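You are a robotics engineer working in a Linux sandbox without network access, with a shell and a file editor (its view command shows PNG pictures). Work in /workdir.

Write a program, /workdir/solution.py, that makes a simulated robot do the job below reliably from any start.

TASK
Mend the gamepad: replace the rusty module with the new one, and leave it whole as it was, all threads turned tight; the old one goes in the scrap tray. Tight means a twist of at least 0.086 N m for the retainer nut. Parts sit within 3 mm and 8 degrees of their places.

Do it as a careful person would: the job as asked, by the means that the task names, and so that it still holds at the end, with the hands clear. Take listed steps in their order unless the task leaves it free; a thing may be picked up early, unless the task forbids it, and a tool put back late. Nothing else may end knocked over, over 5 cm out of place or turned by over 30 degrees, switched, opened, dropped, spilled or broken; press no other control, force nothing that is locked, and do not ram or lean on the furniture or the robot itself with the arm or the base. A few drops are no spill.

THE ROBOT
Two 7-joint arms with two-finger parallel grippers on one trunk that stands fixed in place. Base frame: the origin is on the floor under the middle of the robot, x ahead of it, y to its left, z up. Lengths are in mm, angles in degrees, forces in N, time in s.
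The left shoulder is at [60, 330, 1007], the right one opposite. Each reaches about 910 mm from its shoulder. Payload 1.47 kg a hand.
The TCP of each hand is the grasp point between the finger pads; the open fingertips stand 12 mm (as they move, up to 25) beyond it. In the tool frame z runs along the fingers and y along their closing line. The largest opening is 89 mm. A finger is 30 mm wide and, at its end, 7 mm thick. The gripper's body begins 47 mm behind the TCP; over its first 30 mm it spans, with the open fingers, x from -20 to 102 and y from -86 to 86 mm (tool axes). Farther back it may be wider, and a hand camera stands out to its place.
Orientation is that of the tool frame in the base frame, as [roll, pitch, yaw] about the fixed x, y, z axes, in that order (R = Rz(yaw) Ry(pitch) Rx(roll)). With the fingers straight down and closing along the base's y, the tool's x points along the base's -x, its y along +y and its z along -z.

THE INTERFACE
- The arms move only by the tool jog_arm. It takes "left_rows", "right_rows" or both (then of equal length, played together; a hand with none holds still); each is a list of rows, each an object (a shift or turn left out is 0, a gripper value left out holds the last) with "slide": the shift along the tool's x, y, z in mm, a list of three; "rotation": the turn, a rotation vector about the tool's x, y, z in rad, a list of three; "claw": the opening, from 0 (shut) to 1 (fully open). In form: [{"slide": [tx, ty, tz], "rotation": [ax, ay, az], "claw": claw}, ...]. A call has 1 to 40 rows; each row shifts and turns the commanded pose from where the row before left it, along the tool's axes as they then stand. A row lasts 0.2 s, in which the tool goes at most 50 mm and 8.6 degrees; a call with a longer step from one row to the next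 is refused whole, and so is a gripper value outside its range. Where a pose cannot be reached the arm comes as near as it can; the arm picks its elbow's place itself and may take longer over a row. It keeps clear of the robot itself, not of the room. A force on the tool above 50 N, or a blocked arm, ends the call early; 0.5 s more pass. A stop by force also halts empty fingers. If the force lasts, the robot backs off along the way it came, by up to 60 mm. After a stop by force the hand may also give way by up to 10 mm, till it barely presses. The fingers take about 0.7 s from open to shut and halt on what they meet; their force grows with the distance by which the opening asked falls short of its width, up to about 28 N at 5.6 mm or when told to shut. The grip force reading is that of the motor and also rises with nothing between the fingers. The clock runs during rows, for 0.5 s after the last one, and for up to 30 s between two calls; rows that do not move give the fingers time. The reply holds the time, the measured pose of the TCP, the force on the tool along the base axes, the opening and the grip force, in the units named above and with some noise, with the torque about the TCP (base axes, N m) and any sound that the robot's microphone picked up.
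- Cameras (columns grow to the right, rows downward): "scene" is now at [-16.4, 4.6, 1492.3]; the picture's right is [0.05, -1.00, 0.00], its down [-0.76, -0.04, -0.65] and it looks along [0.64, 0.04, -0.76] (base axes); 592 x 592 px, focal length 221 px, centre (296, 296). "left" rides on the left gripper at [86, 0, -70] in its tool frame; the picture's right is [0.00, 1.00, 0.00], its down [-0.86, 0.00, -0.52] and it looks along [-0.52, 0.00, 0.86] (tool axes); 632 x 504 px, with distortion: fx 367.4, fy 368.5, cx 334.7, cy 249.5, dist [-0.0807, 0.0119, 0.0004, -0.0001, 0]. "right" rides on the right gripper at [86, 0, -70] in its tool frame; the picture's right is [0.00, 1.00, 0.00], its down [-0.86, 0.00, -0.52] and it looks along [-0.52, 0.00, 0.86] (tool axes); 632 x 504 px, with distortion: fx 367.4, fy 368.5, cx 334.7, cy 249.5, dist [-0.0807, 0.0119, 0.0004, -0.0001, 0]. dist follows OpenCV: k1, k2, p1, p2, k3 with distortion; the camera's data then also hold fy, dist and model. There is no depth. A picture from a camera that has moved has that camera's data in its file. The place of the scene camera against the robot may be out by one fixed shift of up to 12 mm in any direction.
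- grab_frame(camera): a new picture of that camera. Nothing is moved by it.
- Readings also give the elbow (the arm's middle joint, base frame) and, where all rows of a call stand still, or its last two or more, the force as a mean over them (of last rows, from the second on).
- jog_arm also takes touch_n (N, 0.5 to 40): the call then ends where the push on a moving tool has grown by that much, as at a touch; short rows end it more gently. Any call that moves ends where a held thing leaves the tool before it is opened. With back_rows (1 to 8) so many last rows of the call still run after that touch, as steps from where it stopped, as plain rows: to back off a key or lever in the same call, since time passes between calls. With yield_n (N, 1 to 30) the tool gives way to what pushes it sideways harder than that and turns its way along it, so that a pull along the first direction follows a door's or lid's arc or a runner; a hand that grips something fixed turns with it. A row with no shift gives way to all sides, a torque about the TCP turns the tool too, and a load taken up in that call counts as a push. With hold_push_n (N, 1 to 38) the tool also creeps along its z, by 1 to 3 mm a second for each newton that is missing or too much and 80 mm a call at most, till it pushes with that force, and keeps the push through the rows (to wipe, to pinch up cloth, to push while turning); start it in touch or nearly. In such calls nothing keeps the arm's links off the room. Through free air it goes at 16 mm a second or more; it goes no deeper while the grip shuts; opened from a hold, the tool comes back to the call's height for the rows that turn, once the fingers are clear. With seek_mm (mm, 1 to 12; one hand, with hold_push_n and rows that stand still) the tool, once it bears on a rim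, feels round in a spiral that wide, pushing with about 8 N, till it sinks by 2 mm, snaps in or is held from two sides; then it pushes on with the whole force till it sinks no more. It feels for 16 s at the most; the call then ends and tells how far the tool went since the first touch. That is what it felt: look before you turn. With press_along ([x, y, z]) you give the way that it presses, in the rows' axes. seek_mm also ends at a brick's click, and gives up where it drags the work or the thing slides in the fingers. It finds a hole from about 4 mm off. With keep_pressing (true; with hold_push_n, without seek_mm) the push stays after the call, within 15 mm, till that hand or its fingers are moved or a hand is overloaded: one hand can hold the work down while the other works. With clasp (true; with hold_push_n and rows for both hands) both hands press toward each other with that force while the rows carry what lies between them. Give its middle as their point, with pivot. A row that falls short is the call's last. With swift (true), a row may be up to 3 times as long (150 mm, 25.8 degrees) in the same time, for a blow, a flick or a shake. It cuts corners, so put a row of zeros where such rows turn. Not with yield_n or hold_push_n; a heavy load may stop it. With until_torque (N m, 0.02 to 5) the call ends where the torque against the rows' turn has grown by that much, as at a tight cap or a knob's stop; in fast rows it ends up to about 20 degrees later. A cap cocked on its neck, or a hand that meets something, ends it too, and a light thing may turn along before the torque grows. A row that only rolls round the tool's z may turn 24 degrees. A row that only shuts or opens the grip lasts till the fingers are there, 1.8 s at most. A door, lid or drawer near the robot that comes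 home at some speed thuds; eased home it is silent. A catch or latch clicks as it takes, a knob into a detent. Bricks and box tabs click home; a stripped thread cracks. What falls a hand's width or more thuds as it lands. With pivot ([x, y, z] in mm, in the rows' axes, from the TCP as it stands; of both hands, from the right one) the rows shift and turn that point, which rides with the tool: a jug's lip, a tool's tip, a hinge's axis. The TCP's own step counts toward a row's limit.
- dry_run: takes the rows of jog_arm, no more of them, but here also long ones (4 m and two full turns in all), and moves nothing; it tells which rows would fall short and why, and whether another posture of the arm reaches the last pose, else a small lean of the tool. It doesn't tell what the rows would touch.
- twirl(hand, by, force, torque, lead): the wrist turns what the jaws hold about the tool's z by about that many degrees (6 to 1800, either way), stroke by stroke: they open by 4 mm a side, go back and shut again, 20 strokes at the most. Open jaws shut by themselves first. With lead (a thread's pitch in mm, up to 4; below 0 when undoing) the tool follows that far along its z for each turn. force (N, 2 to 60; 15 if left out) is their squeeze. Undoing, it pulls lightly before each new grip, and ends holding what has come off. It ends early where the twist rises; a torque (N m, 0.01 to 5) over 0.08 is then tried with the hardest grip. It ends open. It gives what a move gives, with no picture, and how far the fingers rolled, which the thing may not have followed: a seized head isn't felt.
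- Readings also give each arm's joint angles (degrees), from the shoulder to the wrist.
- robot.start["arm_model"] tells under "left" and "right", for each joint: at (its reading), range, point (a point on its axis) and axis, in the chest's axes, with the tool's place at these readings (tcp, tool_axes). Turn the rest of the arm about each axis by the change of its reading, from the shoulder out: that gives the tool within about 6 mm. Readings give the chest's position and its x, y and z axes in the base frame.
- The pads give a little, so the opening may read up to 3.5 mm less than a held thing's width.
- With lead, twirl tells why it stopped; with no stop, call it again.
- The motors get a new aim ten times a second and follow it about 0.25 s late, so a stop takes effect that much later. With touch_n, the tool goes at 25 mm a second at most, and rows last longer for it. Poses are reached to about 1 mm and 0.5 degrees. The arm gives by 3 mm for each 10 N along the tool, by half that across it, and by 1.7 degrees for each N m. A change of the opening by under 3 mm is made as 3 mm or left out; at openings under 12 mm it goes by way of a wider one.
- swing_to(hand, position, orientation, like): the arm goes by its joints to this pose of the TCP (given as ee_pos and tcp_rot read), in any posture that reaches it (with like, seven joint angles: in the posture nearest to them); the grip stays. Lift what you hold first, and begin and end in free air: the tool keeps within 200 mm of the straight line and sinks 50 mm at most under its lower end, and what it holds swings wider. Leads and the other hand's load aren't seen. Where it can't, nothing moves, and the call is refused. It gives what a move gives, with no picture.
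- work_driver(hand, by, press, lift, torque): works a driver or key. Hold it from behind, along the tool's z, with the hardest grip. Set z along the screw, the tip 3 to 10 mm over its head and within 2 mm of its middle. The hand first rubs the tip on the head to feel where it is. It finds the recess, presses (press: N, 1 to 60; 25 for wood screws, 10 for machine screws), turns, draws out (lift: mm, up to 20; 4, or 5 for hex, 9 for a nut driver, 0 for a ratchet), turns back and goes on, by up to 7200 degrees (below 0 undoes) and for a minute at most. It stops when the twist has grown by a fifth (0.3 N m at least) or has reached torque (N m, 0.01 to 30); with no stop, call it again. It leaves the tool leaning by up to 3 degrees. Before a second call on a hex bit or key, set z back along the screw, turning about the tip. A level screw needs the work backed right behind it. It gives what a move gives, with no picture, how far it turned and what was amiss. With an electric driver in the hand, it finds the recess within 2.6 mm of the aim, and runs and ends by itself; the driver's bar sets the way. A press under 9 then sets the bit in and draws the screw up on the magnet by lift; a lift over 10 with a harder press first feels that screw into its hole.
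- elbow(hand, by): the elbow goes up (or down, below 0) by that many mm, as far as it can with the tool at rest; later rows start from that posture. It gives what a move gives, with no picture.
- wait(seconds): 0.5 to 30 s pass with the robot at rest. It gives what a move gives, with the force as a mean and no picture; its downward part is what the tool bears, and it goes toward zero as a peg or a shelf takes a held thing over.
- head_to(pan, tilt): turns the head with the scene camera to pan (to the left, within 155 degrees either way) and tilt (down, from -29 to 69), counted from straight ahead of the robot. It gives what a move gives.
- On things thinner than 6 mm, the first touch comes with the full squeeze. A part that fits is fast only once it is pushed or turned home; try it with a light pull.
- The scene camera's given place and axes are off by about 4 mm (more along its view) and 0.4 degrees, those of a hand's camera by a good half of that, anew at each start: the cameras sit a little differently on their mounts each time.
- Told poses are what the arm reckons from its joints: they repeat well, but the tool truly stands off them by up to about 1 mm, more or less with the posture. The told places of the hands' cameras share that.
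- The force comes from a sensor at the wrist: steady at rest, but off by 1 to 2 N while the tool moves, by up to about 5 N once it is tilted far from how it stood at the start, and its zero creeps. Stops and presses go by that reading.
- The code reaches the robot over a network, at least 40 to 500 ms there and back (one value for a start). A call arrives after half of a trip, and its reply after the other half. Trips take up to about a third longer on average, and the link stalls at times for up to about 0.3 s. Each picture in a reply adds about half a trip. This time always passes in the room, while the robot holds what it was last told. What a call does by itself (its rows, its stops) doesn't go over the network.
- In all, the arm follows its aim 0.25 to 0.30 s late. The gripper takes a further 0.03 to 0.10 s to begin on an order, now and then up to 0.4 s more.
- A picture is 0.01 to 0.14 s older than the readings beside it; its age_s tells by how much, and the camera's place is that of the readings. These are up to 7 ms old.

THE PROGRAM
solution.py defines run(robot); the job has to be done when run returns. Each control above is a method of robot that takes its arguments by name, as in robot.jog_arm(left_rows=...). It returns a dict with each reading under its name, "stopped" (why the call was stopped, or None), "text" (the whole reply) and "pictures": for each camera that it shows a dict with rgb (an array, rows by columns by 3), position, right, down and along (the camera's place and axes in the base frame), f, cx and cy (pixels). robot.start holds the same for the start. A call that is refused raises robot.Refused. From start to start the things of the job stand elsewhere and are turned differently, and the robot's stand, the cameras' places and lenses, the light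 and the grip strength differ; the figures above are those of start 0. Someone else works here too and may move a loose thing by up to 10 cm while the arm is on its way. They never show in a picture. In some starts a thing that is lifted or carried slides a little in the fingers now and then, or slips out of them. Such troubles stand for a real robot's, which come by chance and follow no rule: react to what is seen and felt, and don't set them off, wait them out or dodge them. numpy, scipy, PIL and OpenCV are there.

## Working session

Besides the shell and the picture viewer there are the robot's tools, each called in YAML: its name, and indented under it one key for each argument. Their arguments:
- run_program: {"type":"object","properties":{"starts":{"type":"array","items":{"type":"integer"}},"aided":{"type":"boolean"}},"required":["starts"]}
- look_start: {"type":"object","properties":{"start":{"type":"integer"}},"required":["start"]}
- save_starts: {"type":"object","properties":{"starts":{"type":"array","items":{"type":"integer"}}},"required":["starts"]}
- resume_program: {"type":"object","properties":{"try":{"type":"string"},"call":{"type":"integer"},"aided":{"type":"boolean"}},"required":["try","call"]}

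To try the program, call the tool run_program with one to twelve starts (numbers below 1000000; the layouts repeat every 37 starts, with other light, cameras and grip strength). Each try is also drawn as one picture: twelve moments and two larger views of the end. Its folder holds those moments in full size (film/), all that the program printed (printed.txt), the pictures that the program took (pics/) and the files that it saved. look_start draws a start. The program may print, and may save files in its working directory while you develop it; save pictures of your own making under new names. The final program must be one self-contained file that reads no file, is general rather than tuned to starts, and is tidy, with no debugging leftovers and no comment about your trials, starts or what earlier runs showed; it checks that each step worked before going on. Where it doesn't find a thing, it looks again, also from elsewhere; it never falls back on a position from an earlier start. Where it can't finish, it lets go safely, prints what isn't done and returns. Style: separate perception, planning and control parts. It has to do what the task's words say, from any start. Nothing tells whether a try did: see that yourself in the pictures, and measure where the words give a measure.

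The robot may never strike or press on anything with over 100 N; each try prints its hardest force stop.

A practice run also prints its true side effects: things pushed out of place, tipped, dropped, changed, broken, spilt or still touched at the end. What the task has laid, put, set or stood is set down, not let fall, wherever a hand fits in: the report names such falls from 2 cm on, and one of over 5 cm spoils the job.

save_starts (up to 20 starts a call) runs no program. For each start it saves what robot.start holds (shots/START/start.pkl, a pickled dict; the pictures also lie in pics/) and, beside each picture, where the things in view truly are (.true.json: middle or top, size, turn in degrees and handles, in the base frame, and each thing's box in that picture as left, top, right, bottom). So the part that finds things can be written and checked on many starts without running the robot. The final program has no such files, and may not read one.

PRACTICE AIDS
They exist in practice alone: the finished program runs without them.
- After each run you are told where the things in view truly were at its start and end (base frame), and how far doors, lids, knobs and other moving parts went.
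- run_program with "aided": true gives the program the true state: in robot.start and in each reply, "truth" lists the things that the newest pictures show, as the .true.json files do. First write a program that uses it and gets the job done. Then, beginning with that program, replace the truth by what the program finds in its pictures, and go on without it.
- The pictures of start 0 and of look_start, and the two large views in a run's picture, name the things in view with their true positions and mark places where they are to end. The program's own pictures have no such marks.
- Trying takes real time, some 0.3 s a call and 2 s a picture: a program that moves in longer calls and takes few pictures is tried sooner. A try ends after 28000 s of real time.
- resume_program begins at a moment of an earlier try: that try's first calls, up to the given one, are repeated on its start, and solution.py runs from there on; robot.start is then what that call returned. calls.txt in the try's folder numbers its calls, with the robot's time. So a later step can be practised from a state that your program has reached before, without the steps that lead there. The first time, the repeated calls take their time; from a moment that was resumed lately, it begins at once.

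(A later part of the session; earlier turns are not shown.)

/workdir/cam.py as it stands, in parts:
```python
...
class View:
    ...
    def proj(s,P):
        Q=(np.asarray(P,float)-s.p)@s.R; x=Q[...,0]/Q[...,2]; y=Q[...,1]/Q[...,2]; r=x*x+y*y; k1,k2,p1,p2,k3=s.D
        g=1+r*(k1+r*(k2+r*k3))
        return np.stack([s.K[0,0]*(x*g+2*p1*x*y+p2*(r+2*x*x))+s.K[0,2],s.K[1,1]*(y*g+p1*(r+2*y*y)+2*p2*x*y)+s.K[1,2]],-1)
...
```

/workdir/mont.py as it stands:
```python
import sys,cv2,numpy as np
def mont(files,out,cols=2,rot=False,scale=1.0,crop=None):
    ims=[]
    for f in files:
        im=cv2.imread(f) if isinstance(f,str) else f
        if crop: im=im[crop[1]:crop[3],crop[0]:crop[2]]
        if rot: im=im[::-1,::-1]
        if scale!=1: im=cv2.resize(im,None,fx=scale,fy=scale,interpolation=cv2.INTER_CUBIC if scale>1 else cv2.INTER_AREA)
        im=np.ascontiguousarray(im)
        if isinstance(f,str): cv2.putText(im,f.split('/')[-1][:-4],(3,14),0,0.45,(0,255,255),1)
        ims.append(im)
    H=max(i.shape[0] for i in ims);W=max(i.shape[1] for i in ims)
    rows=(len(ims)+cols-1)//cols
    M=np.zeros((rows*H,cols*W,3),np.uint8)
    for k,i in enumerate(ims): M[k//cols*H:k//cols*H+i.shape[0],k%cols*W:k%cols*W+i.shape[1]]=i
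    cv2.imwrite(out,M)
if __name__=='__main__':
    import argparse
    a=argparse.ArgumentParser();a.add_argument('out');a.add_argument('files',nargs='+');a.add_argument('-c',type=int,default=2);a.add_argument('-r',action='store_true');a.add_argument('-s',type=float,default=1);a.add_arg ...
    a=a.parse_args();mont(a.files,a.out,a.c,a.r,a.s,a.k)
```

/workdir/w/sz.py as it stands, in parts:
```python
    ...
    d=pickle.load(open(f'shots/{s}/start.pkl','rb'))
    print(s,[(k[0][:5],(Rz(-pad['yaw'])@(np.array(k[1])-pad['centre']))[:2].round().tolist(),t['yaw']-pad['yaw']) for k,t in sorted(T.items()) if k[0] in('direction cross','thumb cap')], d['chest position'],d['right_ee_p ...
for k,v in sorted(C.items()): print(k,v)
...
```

View /workdir/v/a.png

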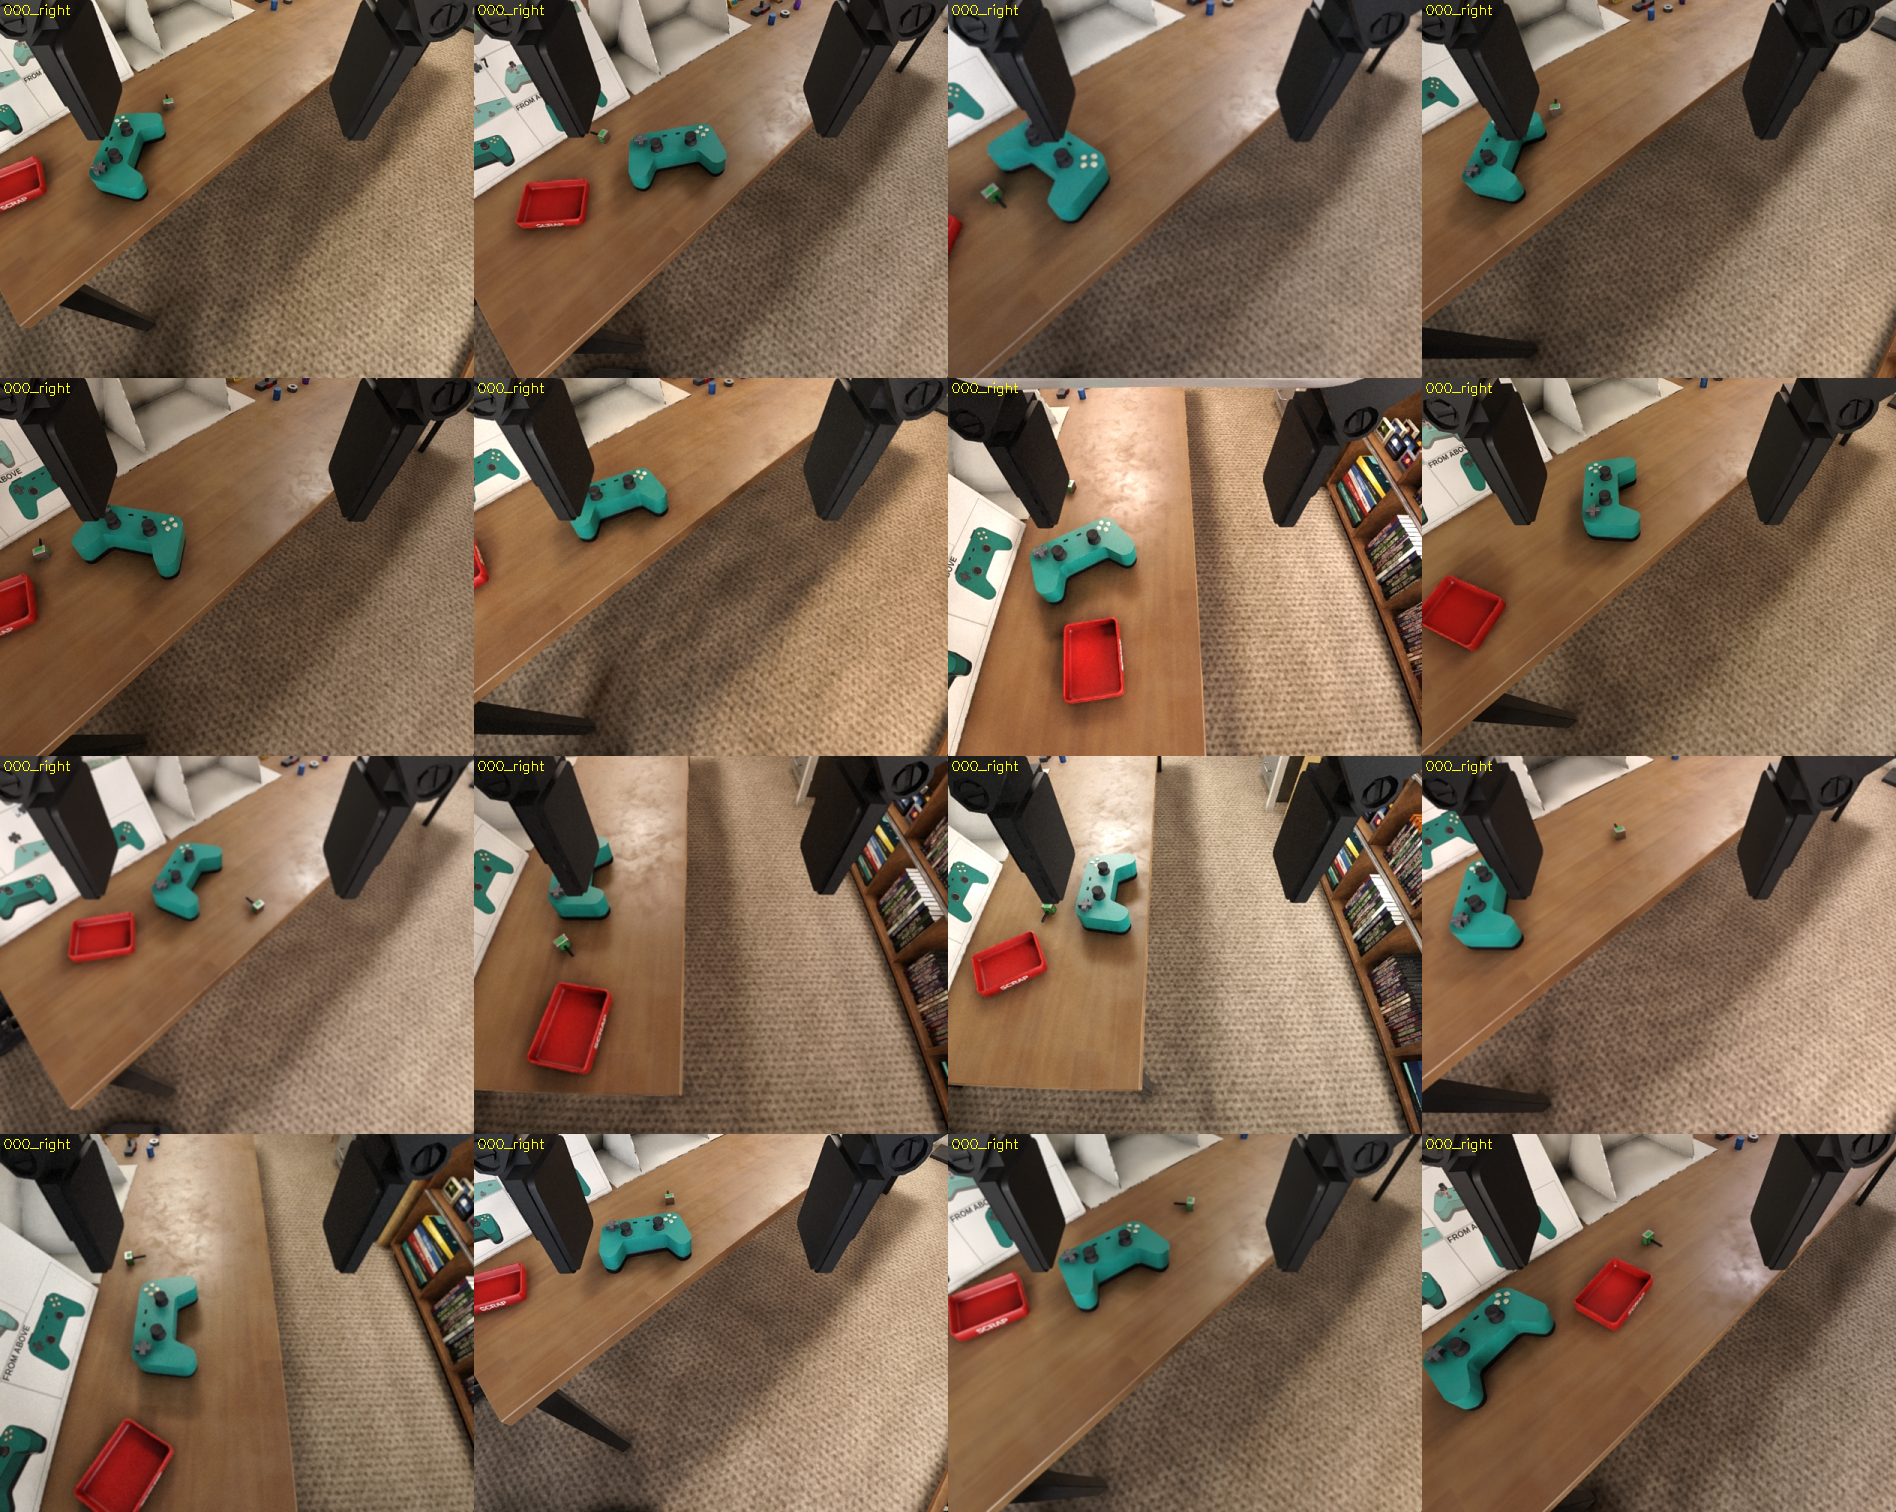

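```bash
cd /workdir && cat > w/zoom.py <<'EOF'
import sys; sys.path.insert(0,'/workdir')
from cam import *; from mont import mont
def crop(f,x,y,r=55,s=5):
    im=cv2.imread(f)[::-1,::-1]; im=cv2.copyMakeBorder(im,100,100,100,100,0)[y+100-r:y+100+r,x+100-r:x+100+r]
    return cv2.resize((255*(im/255.)**.7).astype(np.uint8),None,fx=470/(2*r),fy=470/(2*r),interpolation=cv2.INTER_CUBIC)
P=lambda r,n:f'runs/0{r}_start0/pics/{n}_right.png'
L=[(P(17,228),294,365,65),(P(17,228),294,160,75),(P(17,228),294,255,45),(P(17,228),60,340,45),
(P(17,233),294,335,50),(P(17,233),338,270,35),(P(16,192),294,180,45),(P(16,196),294,235,35),
(P(10,'038'),290,198,50),(P(10,'084'),268,85,40),(P(10,'084'),326,45,30),(P(12,117),565,385,50),
(P('05','018'),0,0,0),(P('05','021'),0,0,0),(P(12,120),455,297,45),(P(16,192),365,245,65)]
ims=[]
for f,x,y,r in L:
    if not r:
        u=View(f).proj([783,-92,750]); x,y,r=int(631-u[0]),int(503-u[1]),75
    ims.append(crop(f,x,y,r))
mont(ims,'v/a.png',4)
EOF
python3 w/zoom.py
```

```text
(no output)
```

View /workdir/v/a.png

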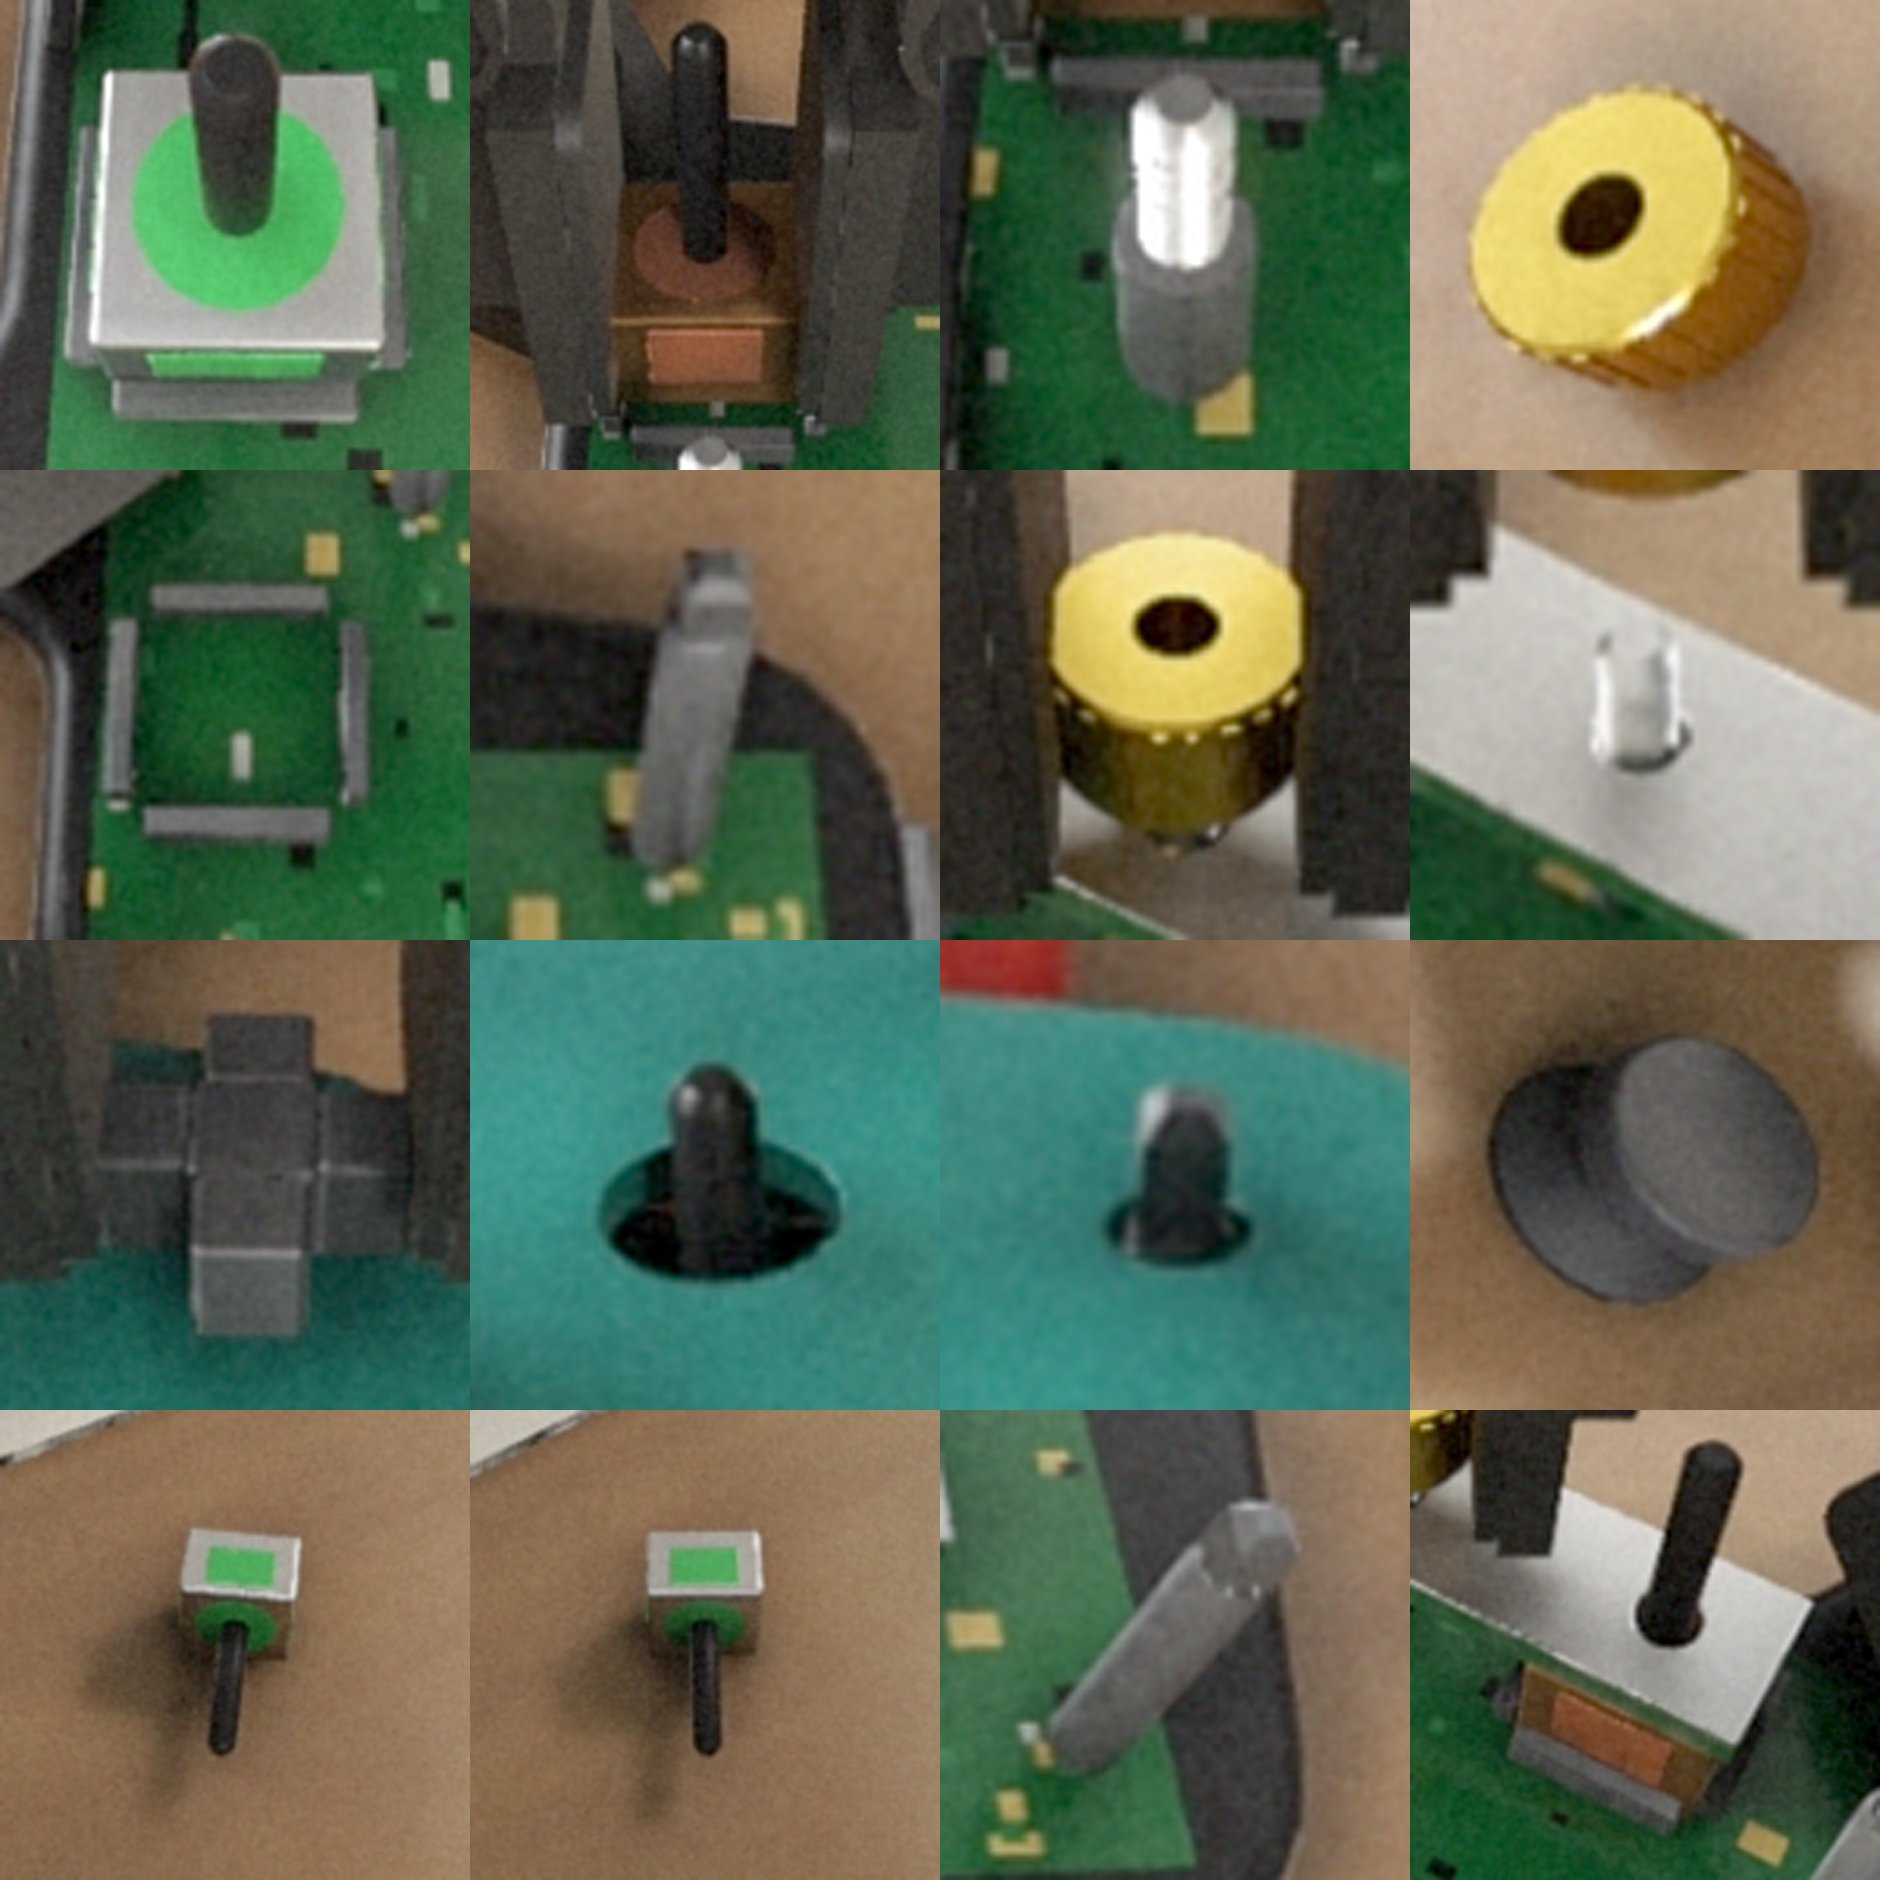

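```bash
mkdir -p /workdir/src && cd /workdir/src && cat > a_head.py <<'EOF'
"""Mend the gamepad: swap its rusty stick module for the new one.

The right hand does the work and carries the camera that is used; the left hand holds the pad
down while parts are pulled off. The file has four parts: the shapes of the things, perception,
planning and control; the steps of the job follow at the end. Units are mm, degrees and N.
"""
import cv2
import numpy as np
from scipy import ndimage
from scipy.optimize import least_squares
from scipy.spatial.transform import Rotation

UP = np.array([0.0, 0.0, 1.0])


class Trouble(Exception):
    """A step did not work out and cannot be made good."""


def spin(axis, degrees):
    return Rotation.from_euler(axis, degrees, degrees=True).as_matrix()


def frame(place=(0, 0, 0), axes=None):
    pose = np.eye(4)
    pose[:3, 3] = place
    if axes is not None:
        pose[:3, :3] = axes
    return pose


def flat(x, y, z, yaw=0.0):
    return frame((x, y, z), spin('z', yaw))


def moved(pose, shift):
    return frame(shift) @ pose


def carry(pose, points):
    return np.asarray(points, float) @ pose[:3, :3].T + pose[:3, 3]


def inverse(pose):
    return np.linalg.inv(pose)


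def bearing(vector):
    return np.degrees(np.arctan2(vector[1], vector[0]))


def heading(degrees):
    return np.array([np.cos(np.radians(degrees)), np.sin(np.radians(degrees)), 0.0])


def yaw_of(pose):
    return bearing(pose[:3, 0])


def wrap(degrees, period=360.0):
    return (degrees + period / 2) % period - period / 2


def length(vector):
    return float(np.linalg.norm(vector))


def unit(vector):
    return np.asarray(vector, float) / length(vector)


def apart(a, b):
    """Distance and angle between two poses."""
    turn = Rotation.from_matrix(a[:3, :3].T @ b[:3, :3]).magnitude()
    return length(a[:3, 3] - b[:3, 3]), np.degrees(turn)


EOF
cat > b_shapes.py <<'EOF'
# ======================================================================================
# Shapes: each thing is a set of convex solids, with its origin in the middle of its foot
# ======================================================================================

# Colour, and how far it swings with the light and towards white with glare.
PAINTS = {
    'wood': ((140, 100, 64), 0.25, 25), 'teal': ((35, 135, 120), 0.25, 25),
    'black': ((38, 36, 36), 0.3, 10), 'cream': ((215, 205, 180), 0.12, 8),
    'grey': ((76, 77, 82), 0.25, 12), 'board': ((32, 95, 40), 0.25, 10),
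    'steel': ((170, 168, 164), 0.25, 10), 'brass': ((195, 160, 50), 0.25, 10),
    'green': ((55, 175, 70), 0.25, 10), 'rust': ((135, 70, 38), 0.3, 10),
    'red': ((160, 18, 18), 0.25, 10), 'mirror': ((115, 90, 65), 0.5, 45),
    'unsure': ((0, 0, 0), 0, 0)}
PAINT = {name: number for number, name in enumerate(PAINTS)}


def box(half_x, half_y, x=0.0, y=0.0):
    return np.array([(1, 1), (-1, 1), (-1, -1), (1, -1)]) * (half_x, half_y) + (x, y)


def disc(radius, x=0.0, y=0.0):
    angles = np.linspace(0, 2 * np.pi, 28 if radius > 5 else 16, endpoint=False)
    return radius * np.c_[np.cos(angles), np.sin(angles)] + (x, y)


def prism(outline, low, high, side, ends=None, taper=1.0, pose=np.eye(4)):
    """A convex solid over an outline that runs anticlockwise."""
    middle = outline.mean(0)
    top = middle + (outline - middle) * taper
    ones = np.ones(len(outline))
    return (carry(pose, np.c_[outline, low * ones]), carry(pose, np.c_[top, high * ones]),
            PAINT[side], PAINT[ends or side])


def patch(outline, height, paint, pose=np.eye(4)):
    return prism(outline, height - 0.1, height + 0.05, paint, pose=pose)


class Shape:
    """Convex solids, kept as bounding planes for ray casting and as points along their edges."""

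    def __init__(self, solids, spacing=1.2):
        self.solids = solids
        self.corners = np.vstack([np.vstack(solid[:2]) for solid in solids])
        self.middle = (self.corners.min(0) + self.corners.max(0)) / 2
        self.radius = np.linalg.norm(self.corners - self.middle, axis=1).max()
        planes, paints, edges, self.firsts = [], [], [], []
        for low, high, side, ends in solids:
            count, first = len(low), len(planes)
            axis = unit(np.cross(low[1] - low[0], low[2] - low[1]))
            self.firsts.append(first)
            for i in range(count):
                j = (i + 1) % count
                normal = unit(np.cross(low[j] - low[i], high[i] - low[i]))
                planes.append((*normal, normal @ low[i]))
                edges += [(low[i], low[j], first + i, first + count),
                          (high[i], high[j], first + i, first + count + 1),
                          (low[j], high[j], first + i, first + j)]
            planes += [(*-axis, -axis @ low[0]), (*axis, axis @ high[0])]
            paints += [side] * count + [ends] * 2
        self.planes, self.paints = np.array(planes), np.array(paints)
        self.owner = np.searchsorted(self.firsts, np.arange(len(planes)), 'right') - 1
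        points, tangents, faces = [], [], []
        for start, end, *pair in edges:
            count = max(1, round(length(end - start) / spacing))
            points += [start + (end - start) * (k + 0.5) / count for k in range(count)]
            tangents += [unit(end - start)] * count
            faces += [pair] * count
        self.points, self.tangents, self.faces = map(np.array, (points, tangents, faces))

    def cast(self, eye, rays):
        """Distance to, and paint of, what each unit ray meets first."""
        depth, paint = np.full(len(rays), np.inf), np.zeros(len(rays), int)
        offset = self.middle - eye
        near = np.flatnonzero(offset @ offset - (rays @ offset) ** 2 < self.radius ** 2)
        if len(near):
            slope = self.planes[:, :3] @ rays[near].T
            slope[np.abs(slope) < 1e-9] = 1e-9
            reach = (self.planes[:, 3] - self.planes[:, :3] @ eye)[:, None] / slope
            entries = np.where(slope < 0, reach, -np.inf)
            enter = np.maximum.reduceat(entries, self.firsts)
            leave = np.minimum.reduceat(np.where(slope > 0, reach, np.inf), self.firsts)
            enter[(enter > leave) | (enter < 0)] = np.inf
            depth[near] = enter.min(0)
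            met = self.owner[:, None] == enter.argmin(0)
            paint[near] = self.paints[np.where(met, entries, -np.inf).argmax(0)]
        return depth, paint

    def contour(self, eye):
        """Edge points where the outline or a change of paint may show from the eye."""
        facing = (self.planes[:, :3] @ eye > self.planes[:, 3])[self.faces]
        paints = self.paints[self.faces]
        shown = (facing[:, 0] != facing[:, 1]) | (facing[:, 0] & (paints[:, 0] != paints[:, 1]))
        return self.points[shown], self.tangents[shown]


EOF
cat > c_see.py <<'EOF'
# ======================================================================================
# Perception
# ======================================================================================

def edge_filters():
    """For each pair of paints, the mix of colour channels that tells them apart best."""
    colours = np.array([paint[0] for paint in PAINTS.values()], float)
    spreads = [swing ** 2 * np.outer(colour, colour) + glare ** 2 + 60 * np.eye(3)
               for colour, (_, swing, glare) in zip(colours, PAINTS.values())]
    mixes, clear = np.zeros((len(colours),) * 2 + (3,)), np.zeros((len(colours),) * 2, bool)
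    for a, b in np.ndindex(clear.shape):
        if a != b and PAINT['unsure'] not in (a, b):
            mix = np.linalg.solve(spreads[a] + spreads[b], colours[a] - colours[b])
            contrast = mix @ (colours[a] - colours[b])
            mixes[a, b], clear[a, b] = mix / contrast, contrast > 3
    return mixes, clear


MIXES, CLEAR = edge_filters()


class View:
    """One picture with its camera; `around` lists (shape, pose) of what else stands in it."""

    def __init__(self, picture, around=()):
        self.rgb = np.asarray(picture['rgb'], np.float32)
        axes = np.c_[picture['right'], picture['down'], picture['along']]
        self.told = frame(picture['position'], Rotation.from_matrix(axes).as_matrix())
        self.pose = self.told
        self.lens = np.array([[picture['f'], 0, picture['cx']],
                              [0, picture.get('fy', picture['f']), picture['cy']], [0, 0, 1.0]])
        self.warp = np.array(picture.get('dist', np.zeros(5)), float)
        self.around = list(around)

    def mount(self, error):
        """Apply the camera's mounting error: a shift and a turn in its own axes."""
        self.pose = self.told @ frame(error[:3], Rotation.from_rotvec(np.radians(error[3:])).as_matrix())
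        return self

    @property
    def eye(self):
        return self.pose[:3, 3]

    def project(self, points):
        local = (np.asarray(points, float) - self.eye) @ self.pose[:3, :3]
        x, y = (np.clip(local[..., k] / np.maximum(local[..., 2], 1e-3), -2, 2) for k in (0, 1))
        k1, k2, p1, p2, k3 = self.warp
        r = x * x + y * y
        gain = 1 + r * (k1 + r * (k2 + r * k3))
        bent = np.stack([x * gain + 2 * p1 * x * y + p2 * (r + 2 * x * x),
                         y * gain + 2 * p2 * x * y + p1 * (r + 2 * y * y)], -1)
        return bent * np.diag(self.lens)[:2] + self.lens[:2, 2]

    def rays(self, pixels):
        plane = cv2.undistortPoints(np.asarray(pixels, float).reshape(-1, 1, 2), self.lens, self.warp)
        rays = np.c_[plane.reshape(-1, 2), np.ones(len(plane))] @ self.pose[:3, :3].T
        return rays / np.linalg.norm(rays, axis=1, keepdims=True)

    def holds(self, pixels, margin=4):
        size = np.array(self.rgb.shape[1::-1])
        return ((pixels > margin) & (pixels < size - 1 - margin)).all(-1)

    def sample(self, pixels, image=None):
        grid = np.asarray(pixels, np.float32).reshape(len(pixels), -1, 2)
        values = cv2.remap(self.rgb if image is None else image, grid, None, cv2.INTER_LINEAR,
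                           borderMode=cv2.BORDER_REPLICATE)
        return values.reshape(pixels.shape[:-1] + values.shape[2:])

    def cast(self, things, rays):
        depth, paint = np.full(len(rays), np.inf), np.full(len(rays), PAINT['wood'])
        for shape, pose in things:
            own_depth, own_paint = shape.cast(carry(inverse(pose), self.eye), rays @ pose[:3, :3])
            nearer = own_depth < depth
            depth[nearer], paint[nearer] = own_depth[nearer], own_paint[nearer]
        return depth, paint


class Edges:
    """The edges that a shape at a pose should show in a view, and where they are really seen."""

    def __init__(self, view, shape, pose):
        self.view = view
        points, tangents = shape.contour(carry(inverse(pose), view.eye))
        pixels = view.project(carry(pose, points))
        along = view.project(carry(pose, points + 0.2 * tangents)) - pixels
        normals = along[:, ::-1] * (1, -1) / (np.linalg.norm(along, axis=1, keepdims=True) + 1e-9)
        probes = pixels[:, None] + np.array([-2.2, -0.3, 0.3, 2.2])[:, None] * normals[:, None]
        depth, paint = view.cast(view.around + [(shape, pose)], view.rays(probes))
        depth, paint = depth.reshape(-1, 4), paint.reshape(-1, 4)
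        own = np.linalg.norm(carry(pose, points) - view.eye, axis=1)
        keep = (view.holds(pixels) & CLEAR[paint[:, 2], paint[:, 1]]
                & (paint[:, 0] == paint[:, 1]) & (paint[:, 2] == paint[:, 3])
                & (depth[:, 1:3].max(1) > own - 0.6))
        self.points, self.normals = points[keep], normals[keep]
        self.mixes = MIXES[paint[keep, 2], paint[keep, 1]]

    def __len__(self):
        return len(self.points)

    def scores(self, poses, gap=2.0):
        """How well the picture shows these edges with the shape at each of the poses."""
        pixels = self.view.project(self.points @ poses[:, :3, :3].transpose(0, 2, 1) + poses[:, None, :3, 3])
        step = self.view.sample(pixels + gap * self.normals) - self.view.sample(pixels - gap * self.normals)
        return (np.clip((step * self.mixes).sum(-1), -0.3, 0.8) * self.view.holds(pixels)).mean(1)

    def seek(self, pose, reach):
        """Look along each normal, `reach` pixels either way, for the best edge."""
        pixels = self.view.project(carry(pose, self.points))
        offsets = np.arange(-reach - 3, reach + 3.01, 0.5)
        profile = self.view.sample(pixels[:, None] + offsets[:, None] * self.normals[:, None])
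        slope = ndimage.gaussian_filter1d((profile * self.mixes[:, None]).sum(-1), 1.8, order=1) * 2
        peak = (slope[:, 1:-1] >= slope[:, :-2]) & (slope[:, 1:-1] > slope[:, 2:])
        merit = peak * np.minimum(slope[:, 1:-1], 0.25) * np.exp(-(offsets[1:-1] / reach) ** 2)
        best, rows = merit.argmax(1) + 1, np.arange(len(pixels))
        before, at, after = (slope[rows, best + k] for k in (-1, 0, 1))
        fine = np.clip(0.25 * (before - after) / np.minimum(before - 2 * at + after, -1e-6), -0.5, 0.5)
        self.found = pixels + (offsets[best] + fine)[:, None] * self.normals
        self.weights = np.clip((at - 0.04) / 0.08, 0, 1) * peak[rows, best - 1]

    def misses(self, pose):
        return ((self.view.project(carry(pose, self.points)) - self.found) * self.normals).sum(1)

    def agreeing(self, pose):
        return (np.abs(self.misses(pose)) < 1.0) & (self.weights > 0.3)


def nudged(pose, change):
    """The pose shifted by x, y, turned about the upright, then raised and tipped, as far as given."""
    x, y, yaw, z, roll, pitch = np.r_[change, np.zeros(6 - len(change))]
    turn = Rotation.from_rotvec(np.radians([roll, pitch, yaw])).as_matrix()
    return frame(pose[:3, 3] + (x, y, z), turn @ pose[:3, :3])


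def refine(views, shape, pose, freedoms=3, reaches=(5, 3, 2)):
    """Fit a shape's edges in the views; gives the pose and the share of its edges that were seen."""
    for reach in reaches:
        sets = [edges for edges in (Edges(view, shape, pose) for view in views) if len(edges)]
        if sum(map(len, sets)) < 12:
            return pose, 0.0
        for edges in sets:
            edges.seek(pose, reach)

        def misses(change):
            trial = nudged(pose, change)
            return np.concatenate([edges.misses(trial) * edges.weights for edges in sets] + [0.05 * change])

        pose = nudged(pose, least_squares(misses, np.zeros(freedoms), loss='cauchy', f_scale=reach / 4).x)
    return pose, float(np.concatenate([edges.agreeing(pose) for edges in sets]).mean())


def sweep(view, shape, pose, span, step, turns=(0,)):
    """The best-matching pose on a level grid round a guess, with its score."""
    ticks = np.arange(-np.ceil(span / step), np.ceil(span / step) + 1) * step
    shifts = np.array([(x, y, 0) for x in ticks for y in ticks])
    gap = max(2.0, 0.7 * step * view.lens[0, 0] / length(pose[:3, 3] - view.eye))
    best = pose, -1.0
    for turn in turns:
        turned = nudged(pose, [0, 0, turn])
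        edges = Edges(view, shape, turned)
        if len(edges) >= 12:
            poses = np.repeat(turned[None], len(shifts), 0)
            poses[:, :3, 3] += shifts
            scores = edges.scores(poses, gap)
            if scores.max() > best[1]:
                best = poses[scores.argmax()], scores.max()
    return best


EOF
cat > ../w/geo.py <<'EOF'
# parametric models, to measure the parts from the pictures
import sys,json,glob; sys.path.insert(0,'/workdir')
for f in('a_head','b_shapes','c_see'): exec(open(f'/workdir/src/{f}.py').read())
from mont import mont
def load(f,around=()):
    d=json.load(open(f[:-4]+'.json')); d['rgb']=cv2.imread(f)[:,:,::-1]; v=View(d,around); v.name=f; return v
def P(r,n): return glob.glob(f'/workdir/runs/{r:03d}_start*/pics/{n:03d}_right.png')[0]
def rounded(pts,n=6):
    out=[]; m=len(pts)
    for i,(x,y,r) in enumerate(pts):
        p=np.array([x,y]); a=unit(np.array(pts[i-1][:2])-p); b=unit(np.array(pts[(i+1)%m][:2])-p)
        if r==0: out.append(p); continue
        for t in np.linspace(0,1,n): out.append((1-t)**2*(p+a*r)+2*t*(1-t)*p+t*t*(p+b*r))
    return np.array(out)
def overlay(v,things,scale=3,margin=15,size=None):
    px=np.vstack([v.project(carry(T,s.corners)) for s,T in things]); lo=np.clip(px.min(0)-margin,0,[600,480]).astype(int); hi=np.clip(px.max(0)+margin,lo+20,[632,504]).astype(int)
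    if size: scale=size/max(hi-lo)
    im=cv2.resize((255*(v.rgb[lo[1]:hi[1],lo[0]:hi[0],::-1]/255)**.75).astype(np.uint8),None,fx=scale,fy=scale,interpolation=cv2.INTER_CUBIC)
    keep=v.around
    for k,(s,T) in enumerate(things):
        v.around=keep+[t for j,t in enumerate(things) if j!=k]
        e=Edges(v,s,T)
        if not len(e): continue
        e.seek(T,2); ok=e.agreeing(T)
        for p,o in zip(v.project(carry(T,e.points)),ok): cv2.circle(im,tuple(np.round(((p-lo+.5)*scale-.5)*16).astype(int).tolist()),18,(0,255,255) if o else (0,0,255),-1,cv2.LINE_AA,4)
    v.around=keep
    return np.ascontiguousarray(im[::-1,::-1])
def tune(build,par,free,data,err,fit_err=False,reaches=(5,3,2,2)):
    """data: list of (views, pose); par dict; geometry moves with the parameters (linearised by nearest point)"""
    data=[[v,T] for v,T in data]; err=np.array(err,float)
    for reach in reaches:
        for vs,T in data:
            for v in vs: v.mount(err)
        S=build(par); D=[]
        for k in free:
            S2=build({**par,k:par[k]+1e-5}); assert len(S2.points)==len(S.points),k; D.append((S2.points-S.points)/1e-5)
        D=np.array(D).reshape(len(free),len(S.points),3); from scipy.spatial import cKDTree; tree=cKDTree(S.points); sets=[]
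        for i,(vs,T) in enumerate(data):
            for v in vs:
                e=Edges(v,S,T)
                if len(e): e.seek(T,reach); e.base=e.points.copy(); e.D=D[:,tree.query(e.points)[1]]; sets.append((i,e))
        n=len(free)
        def res(x):
            r=[]
            for i,e in sets:
                e.points=e.base+np.tensordot(x[:n],e.D,1); e.view.mount(err+x[n:n+6]*fit_err)
                r.append(e.misses(nudged(data[i][1],x[n+6+3*i:n+9+3*i]))*e.weights)
            return np.concatenate(r+[x*.1])
        s=least_squares(res,np.zeros(n+6+3*len(data)),loss='cauchy',f_scale=reach/4); x=s.x; res(x)
        for i,d in enumerate(data): d[1]=nudged(d[1],x[n+6+3*i:n+9+3*i])
        par={**par,**{k:par[k]+x[j] for j,k in enumerate(free)}}; err=err+x[n:n+6]*fit_err
    print({k:round(float(par[k]),2) for k in free},'err',err.round(2).tolist())
    for i,e in sets: T=data[i][1]; ok=e.agreeing(T); print('  ',e.view.name[14:17],e.view.name[-13:-10],len(e),round(ok.mean(),2),'rms',np.sqrt((e.misses(T)[ok]**2).mean()).round(2),'own fit',(refine([e.view],build(par),T,3,(2,))[0][:2,3]-T[:2,3]).round(2),T[:3,3].round(1),round(yaw_of(T),2))
    return par,err,data
EOF
cat > ../w/g1.py <<'EOF'
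from geo import *
def outline(p):
    half=[(p['x3'],p['y3'],p['r3']),(p['x2'],p['y2'],p['r2']),(p['x1'],p['y1'],p['r1']),(p['x0'],p['y0'],p['r0'])]
    return rounded(half+[(-x,y,r) for x,y,r in half[::-1]])
def pieces(p):
    o=outline(p); n=6
    right=o[n-1:4*n]; mir=lambda a:a[::-1]*[-1,1]
    mid=np.vstack([o[:1],o[3*n:5*n],o[-1:]])
    return [mid,right,mir(right)]
def shell(p,caps=True):
    S=[prism(o,p['zl'],46,'teal') for o in pieces(p)]+[prism(o*.995,0,p['zl'],'unsure' if 0 else 'black') for o in pieces(p)]
    S+=[prism(disc(p['br'],p['bx']+a*p['bd'],p['by']+b*p['bd']),46,46+p['bh'],'cream') for a,b in((1,0),(-1,0),(0,1),(0,-1))]
    S+=[prism(box(p['sw'],p['sl'],s*p['sx'],p['sy']),46,46+p['sh'],'black') for s in(1,-1)]
    if caps:
        for s in(1,-1): S+=[prism(disc(p['cr'],s*30,p['cy']),46+p['c0'],46+p['c0']+1.5,'black'),prism(disc(5.5,s*30,p['cy']),46.5,60,'black'),prism(disc(p['hr'],s*30,p['cy']),p['h0'],p['h1'],'black')]
        S+=[prism(box(a,b,p['kx'],p['ky']),46.3,p['kh'],'grey') for a,b in((p['kl'],p['kw']),(p['kw'],p['kl']))]
    return Shape(S,2.1237)
par=dict(x0=72,y0=46,r0=18,x1=85,y1=-42,r1=13,x2=58,y2=-48,r2=12,x3=38,y3=-11.5,r3=6,zl=14,br=4,bx=55,by=27.5,bd=9,bh=1.5,sw=3.8,sl=1.8,sx=12,sy=32,sh=.8,cr=11,cy=9,c0=.3,hr=9.5,h0=59,h1=63,kx=-55,ky=28,kh=56,kl=11.5,kw=4)
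if __name__=='__main__':
    vs=[load(P(19,n)) for n in(37,41,45,48,52,55,59,62)]+[load(P(5,n)) for n in(3,6,8,10,13,16)]
    T=flat(634,-49,740,-58)
    par,err,data=tune(shell,par,['x0','y0','r0','x1','y1','r1','x2','y2','r2','x3','y3','r3','zl','br','bx','by','bd','bh','sw','sl','sx','sy','sh','cr','c0','hr','h0','h1','kx','ky','kh','kl','kw'],[(vs,T)],np.zeros(6),True,(8,6,4,3,2,2))
    json.dump((par,err.tolist()),open('shell.json','w'))
    mont([overlay(v,[(shell(par),data[0][1])],size=630) for v in vs[:9]],'/workdir/v/a.png',3)
EOF
cd ../w && time python3 g1.py
```

```text
{'x0': 74.61, 'y0': 47.03, 'r0': 22.31, 'x1': 80.74, 'y1': -42.31, 'r1': 18.7, 'x2': 58.91, 'y2': -47.19, 'r2': 10.99, 'x3': 40.79, 'y3': -10.96, 'r3': 7.45, 'zl': 13.74, 'br': 3.92, 'bx': 55.02, 'by': 27.98, 'bd': 8.99, 'bh': 1.54, 'sw': 3.75, 'sl': 1.8, 'sx': 11.98, 'sy': 32.98, 'sh': 0.75, 'cr': 10.97, 'c0': 0.48, 'hr': 9.43, 'h0': 57.84, 'h1': 62.74, 'kx': -55.01, 'ky': 28.01, 'kh': 56.21, 'kl': 11.28, 'kw': 3.86} err [-0.99, 0.82, -1.66, -0.11, 0.19, -0.33]
   019 037 428 0.67 rms 0.41 own fit [-0.02 -0.04] [634.3 -48.6 740. ] -57.89
   019 041 509 0.72 rms 0.37 own fit [ 0.09 -0.1 ] [634.3 -48.6 740. ] -57.89
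   019 045 518 0.71 rms 0.42 own fit [0.03 0.05] [634.3 -48.6 740. ] -57.89
   019 048 561 0.66 rms 0.37 own fit [ 0.03 -0.15] [634.3 -48.6 740. ] -57.89
   019 052 377 0.84 rms 0.36 own fit [-0.07  0.09] [634.3 -48.6 740. ] -57.89
   019 055 471 0.78 rms 0.39 own fit [0.09 0.17] [634.3 -48.6 740. ] -57.89
   019 059 474 0.68 rms 0.33 own fit [-0.13  0.03] [634.3 -48.6 740. ] -57.89
   019 062 544 0.67 rms 0.34 own fit [-0.09  0.23] [634.3 -48.6 740. ] -57.89
   005 003 499 0.76 rms 0.31 own fit [-0.12 -0.04] [634.3 -48.6 740. ] -57.89
   005 006 533 0.57 rms 0.59 own fit [ 0.62 -0.02] [634.3 -48.6 740. ] -57.89
   005 008 506 0.67 rms 0.36 own fit [ 0.24 -0.16] [634.3 -48.6 740. ] -57.89
   005 010 521 0.61 rms 0.42 own fit [-0.1   0.08] [634.3 -48.6 740. ] -57.89
   005 013 482 0.71 rms 0.54 own fit [-0.17 -0.37] [634.3 -48.6 740. ] -57.89
   005 016 528 0.66 rms 0.37 own fit [-0.14 -0.14] [634.3 -48.6 740. ] -57.89
real	0m28.065s
user	0m37.143s
sys	0m1.212s
```

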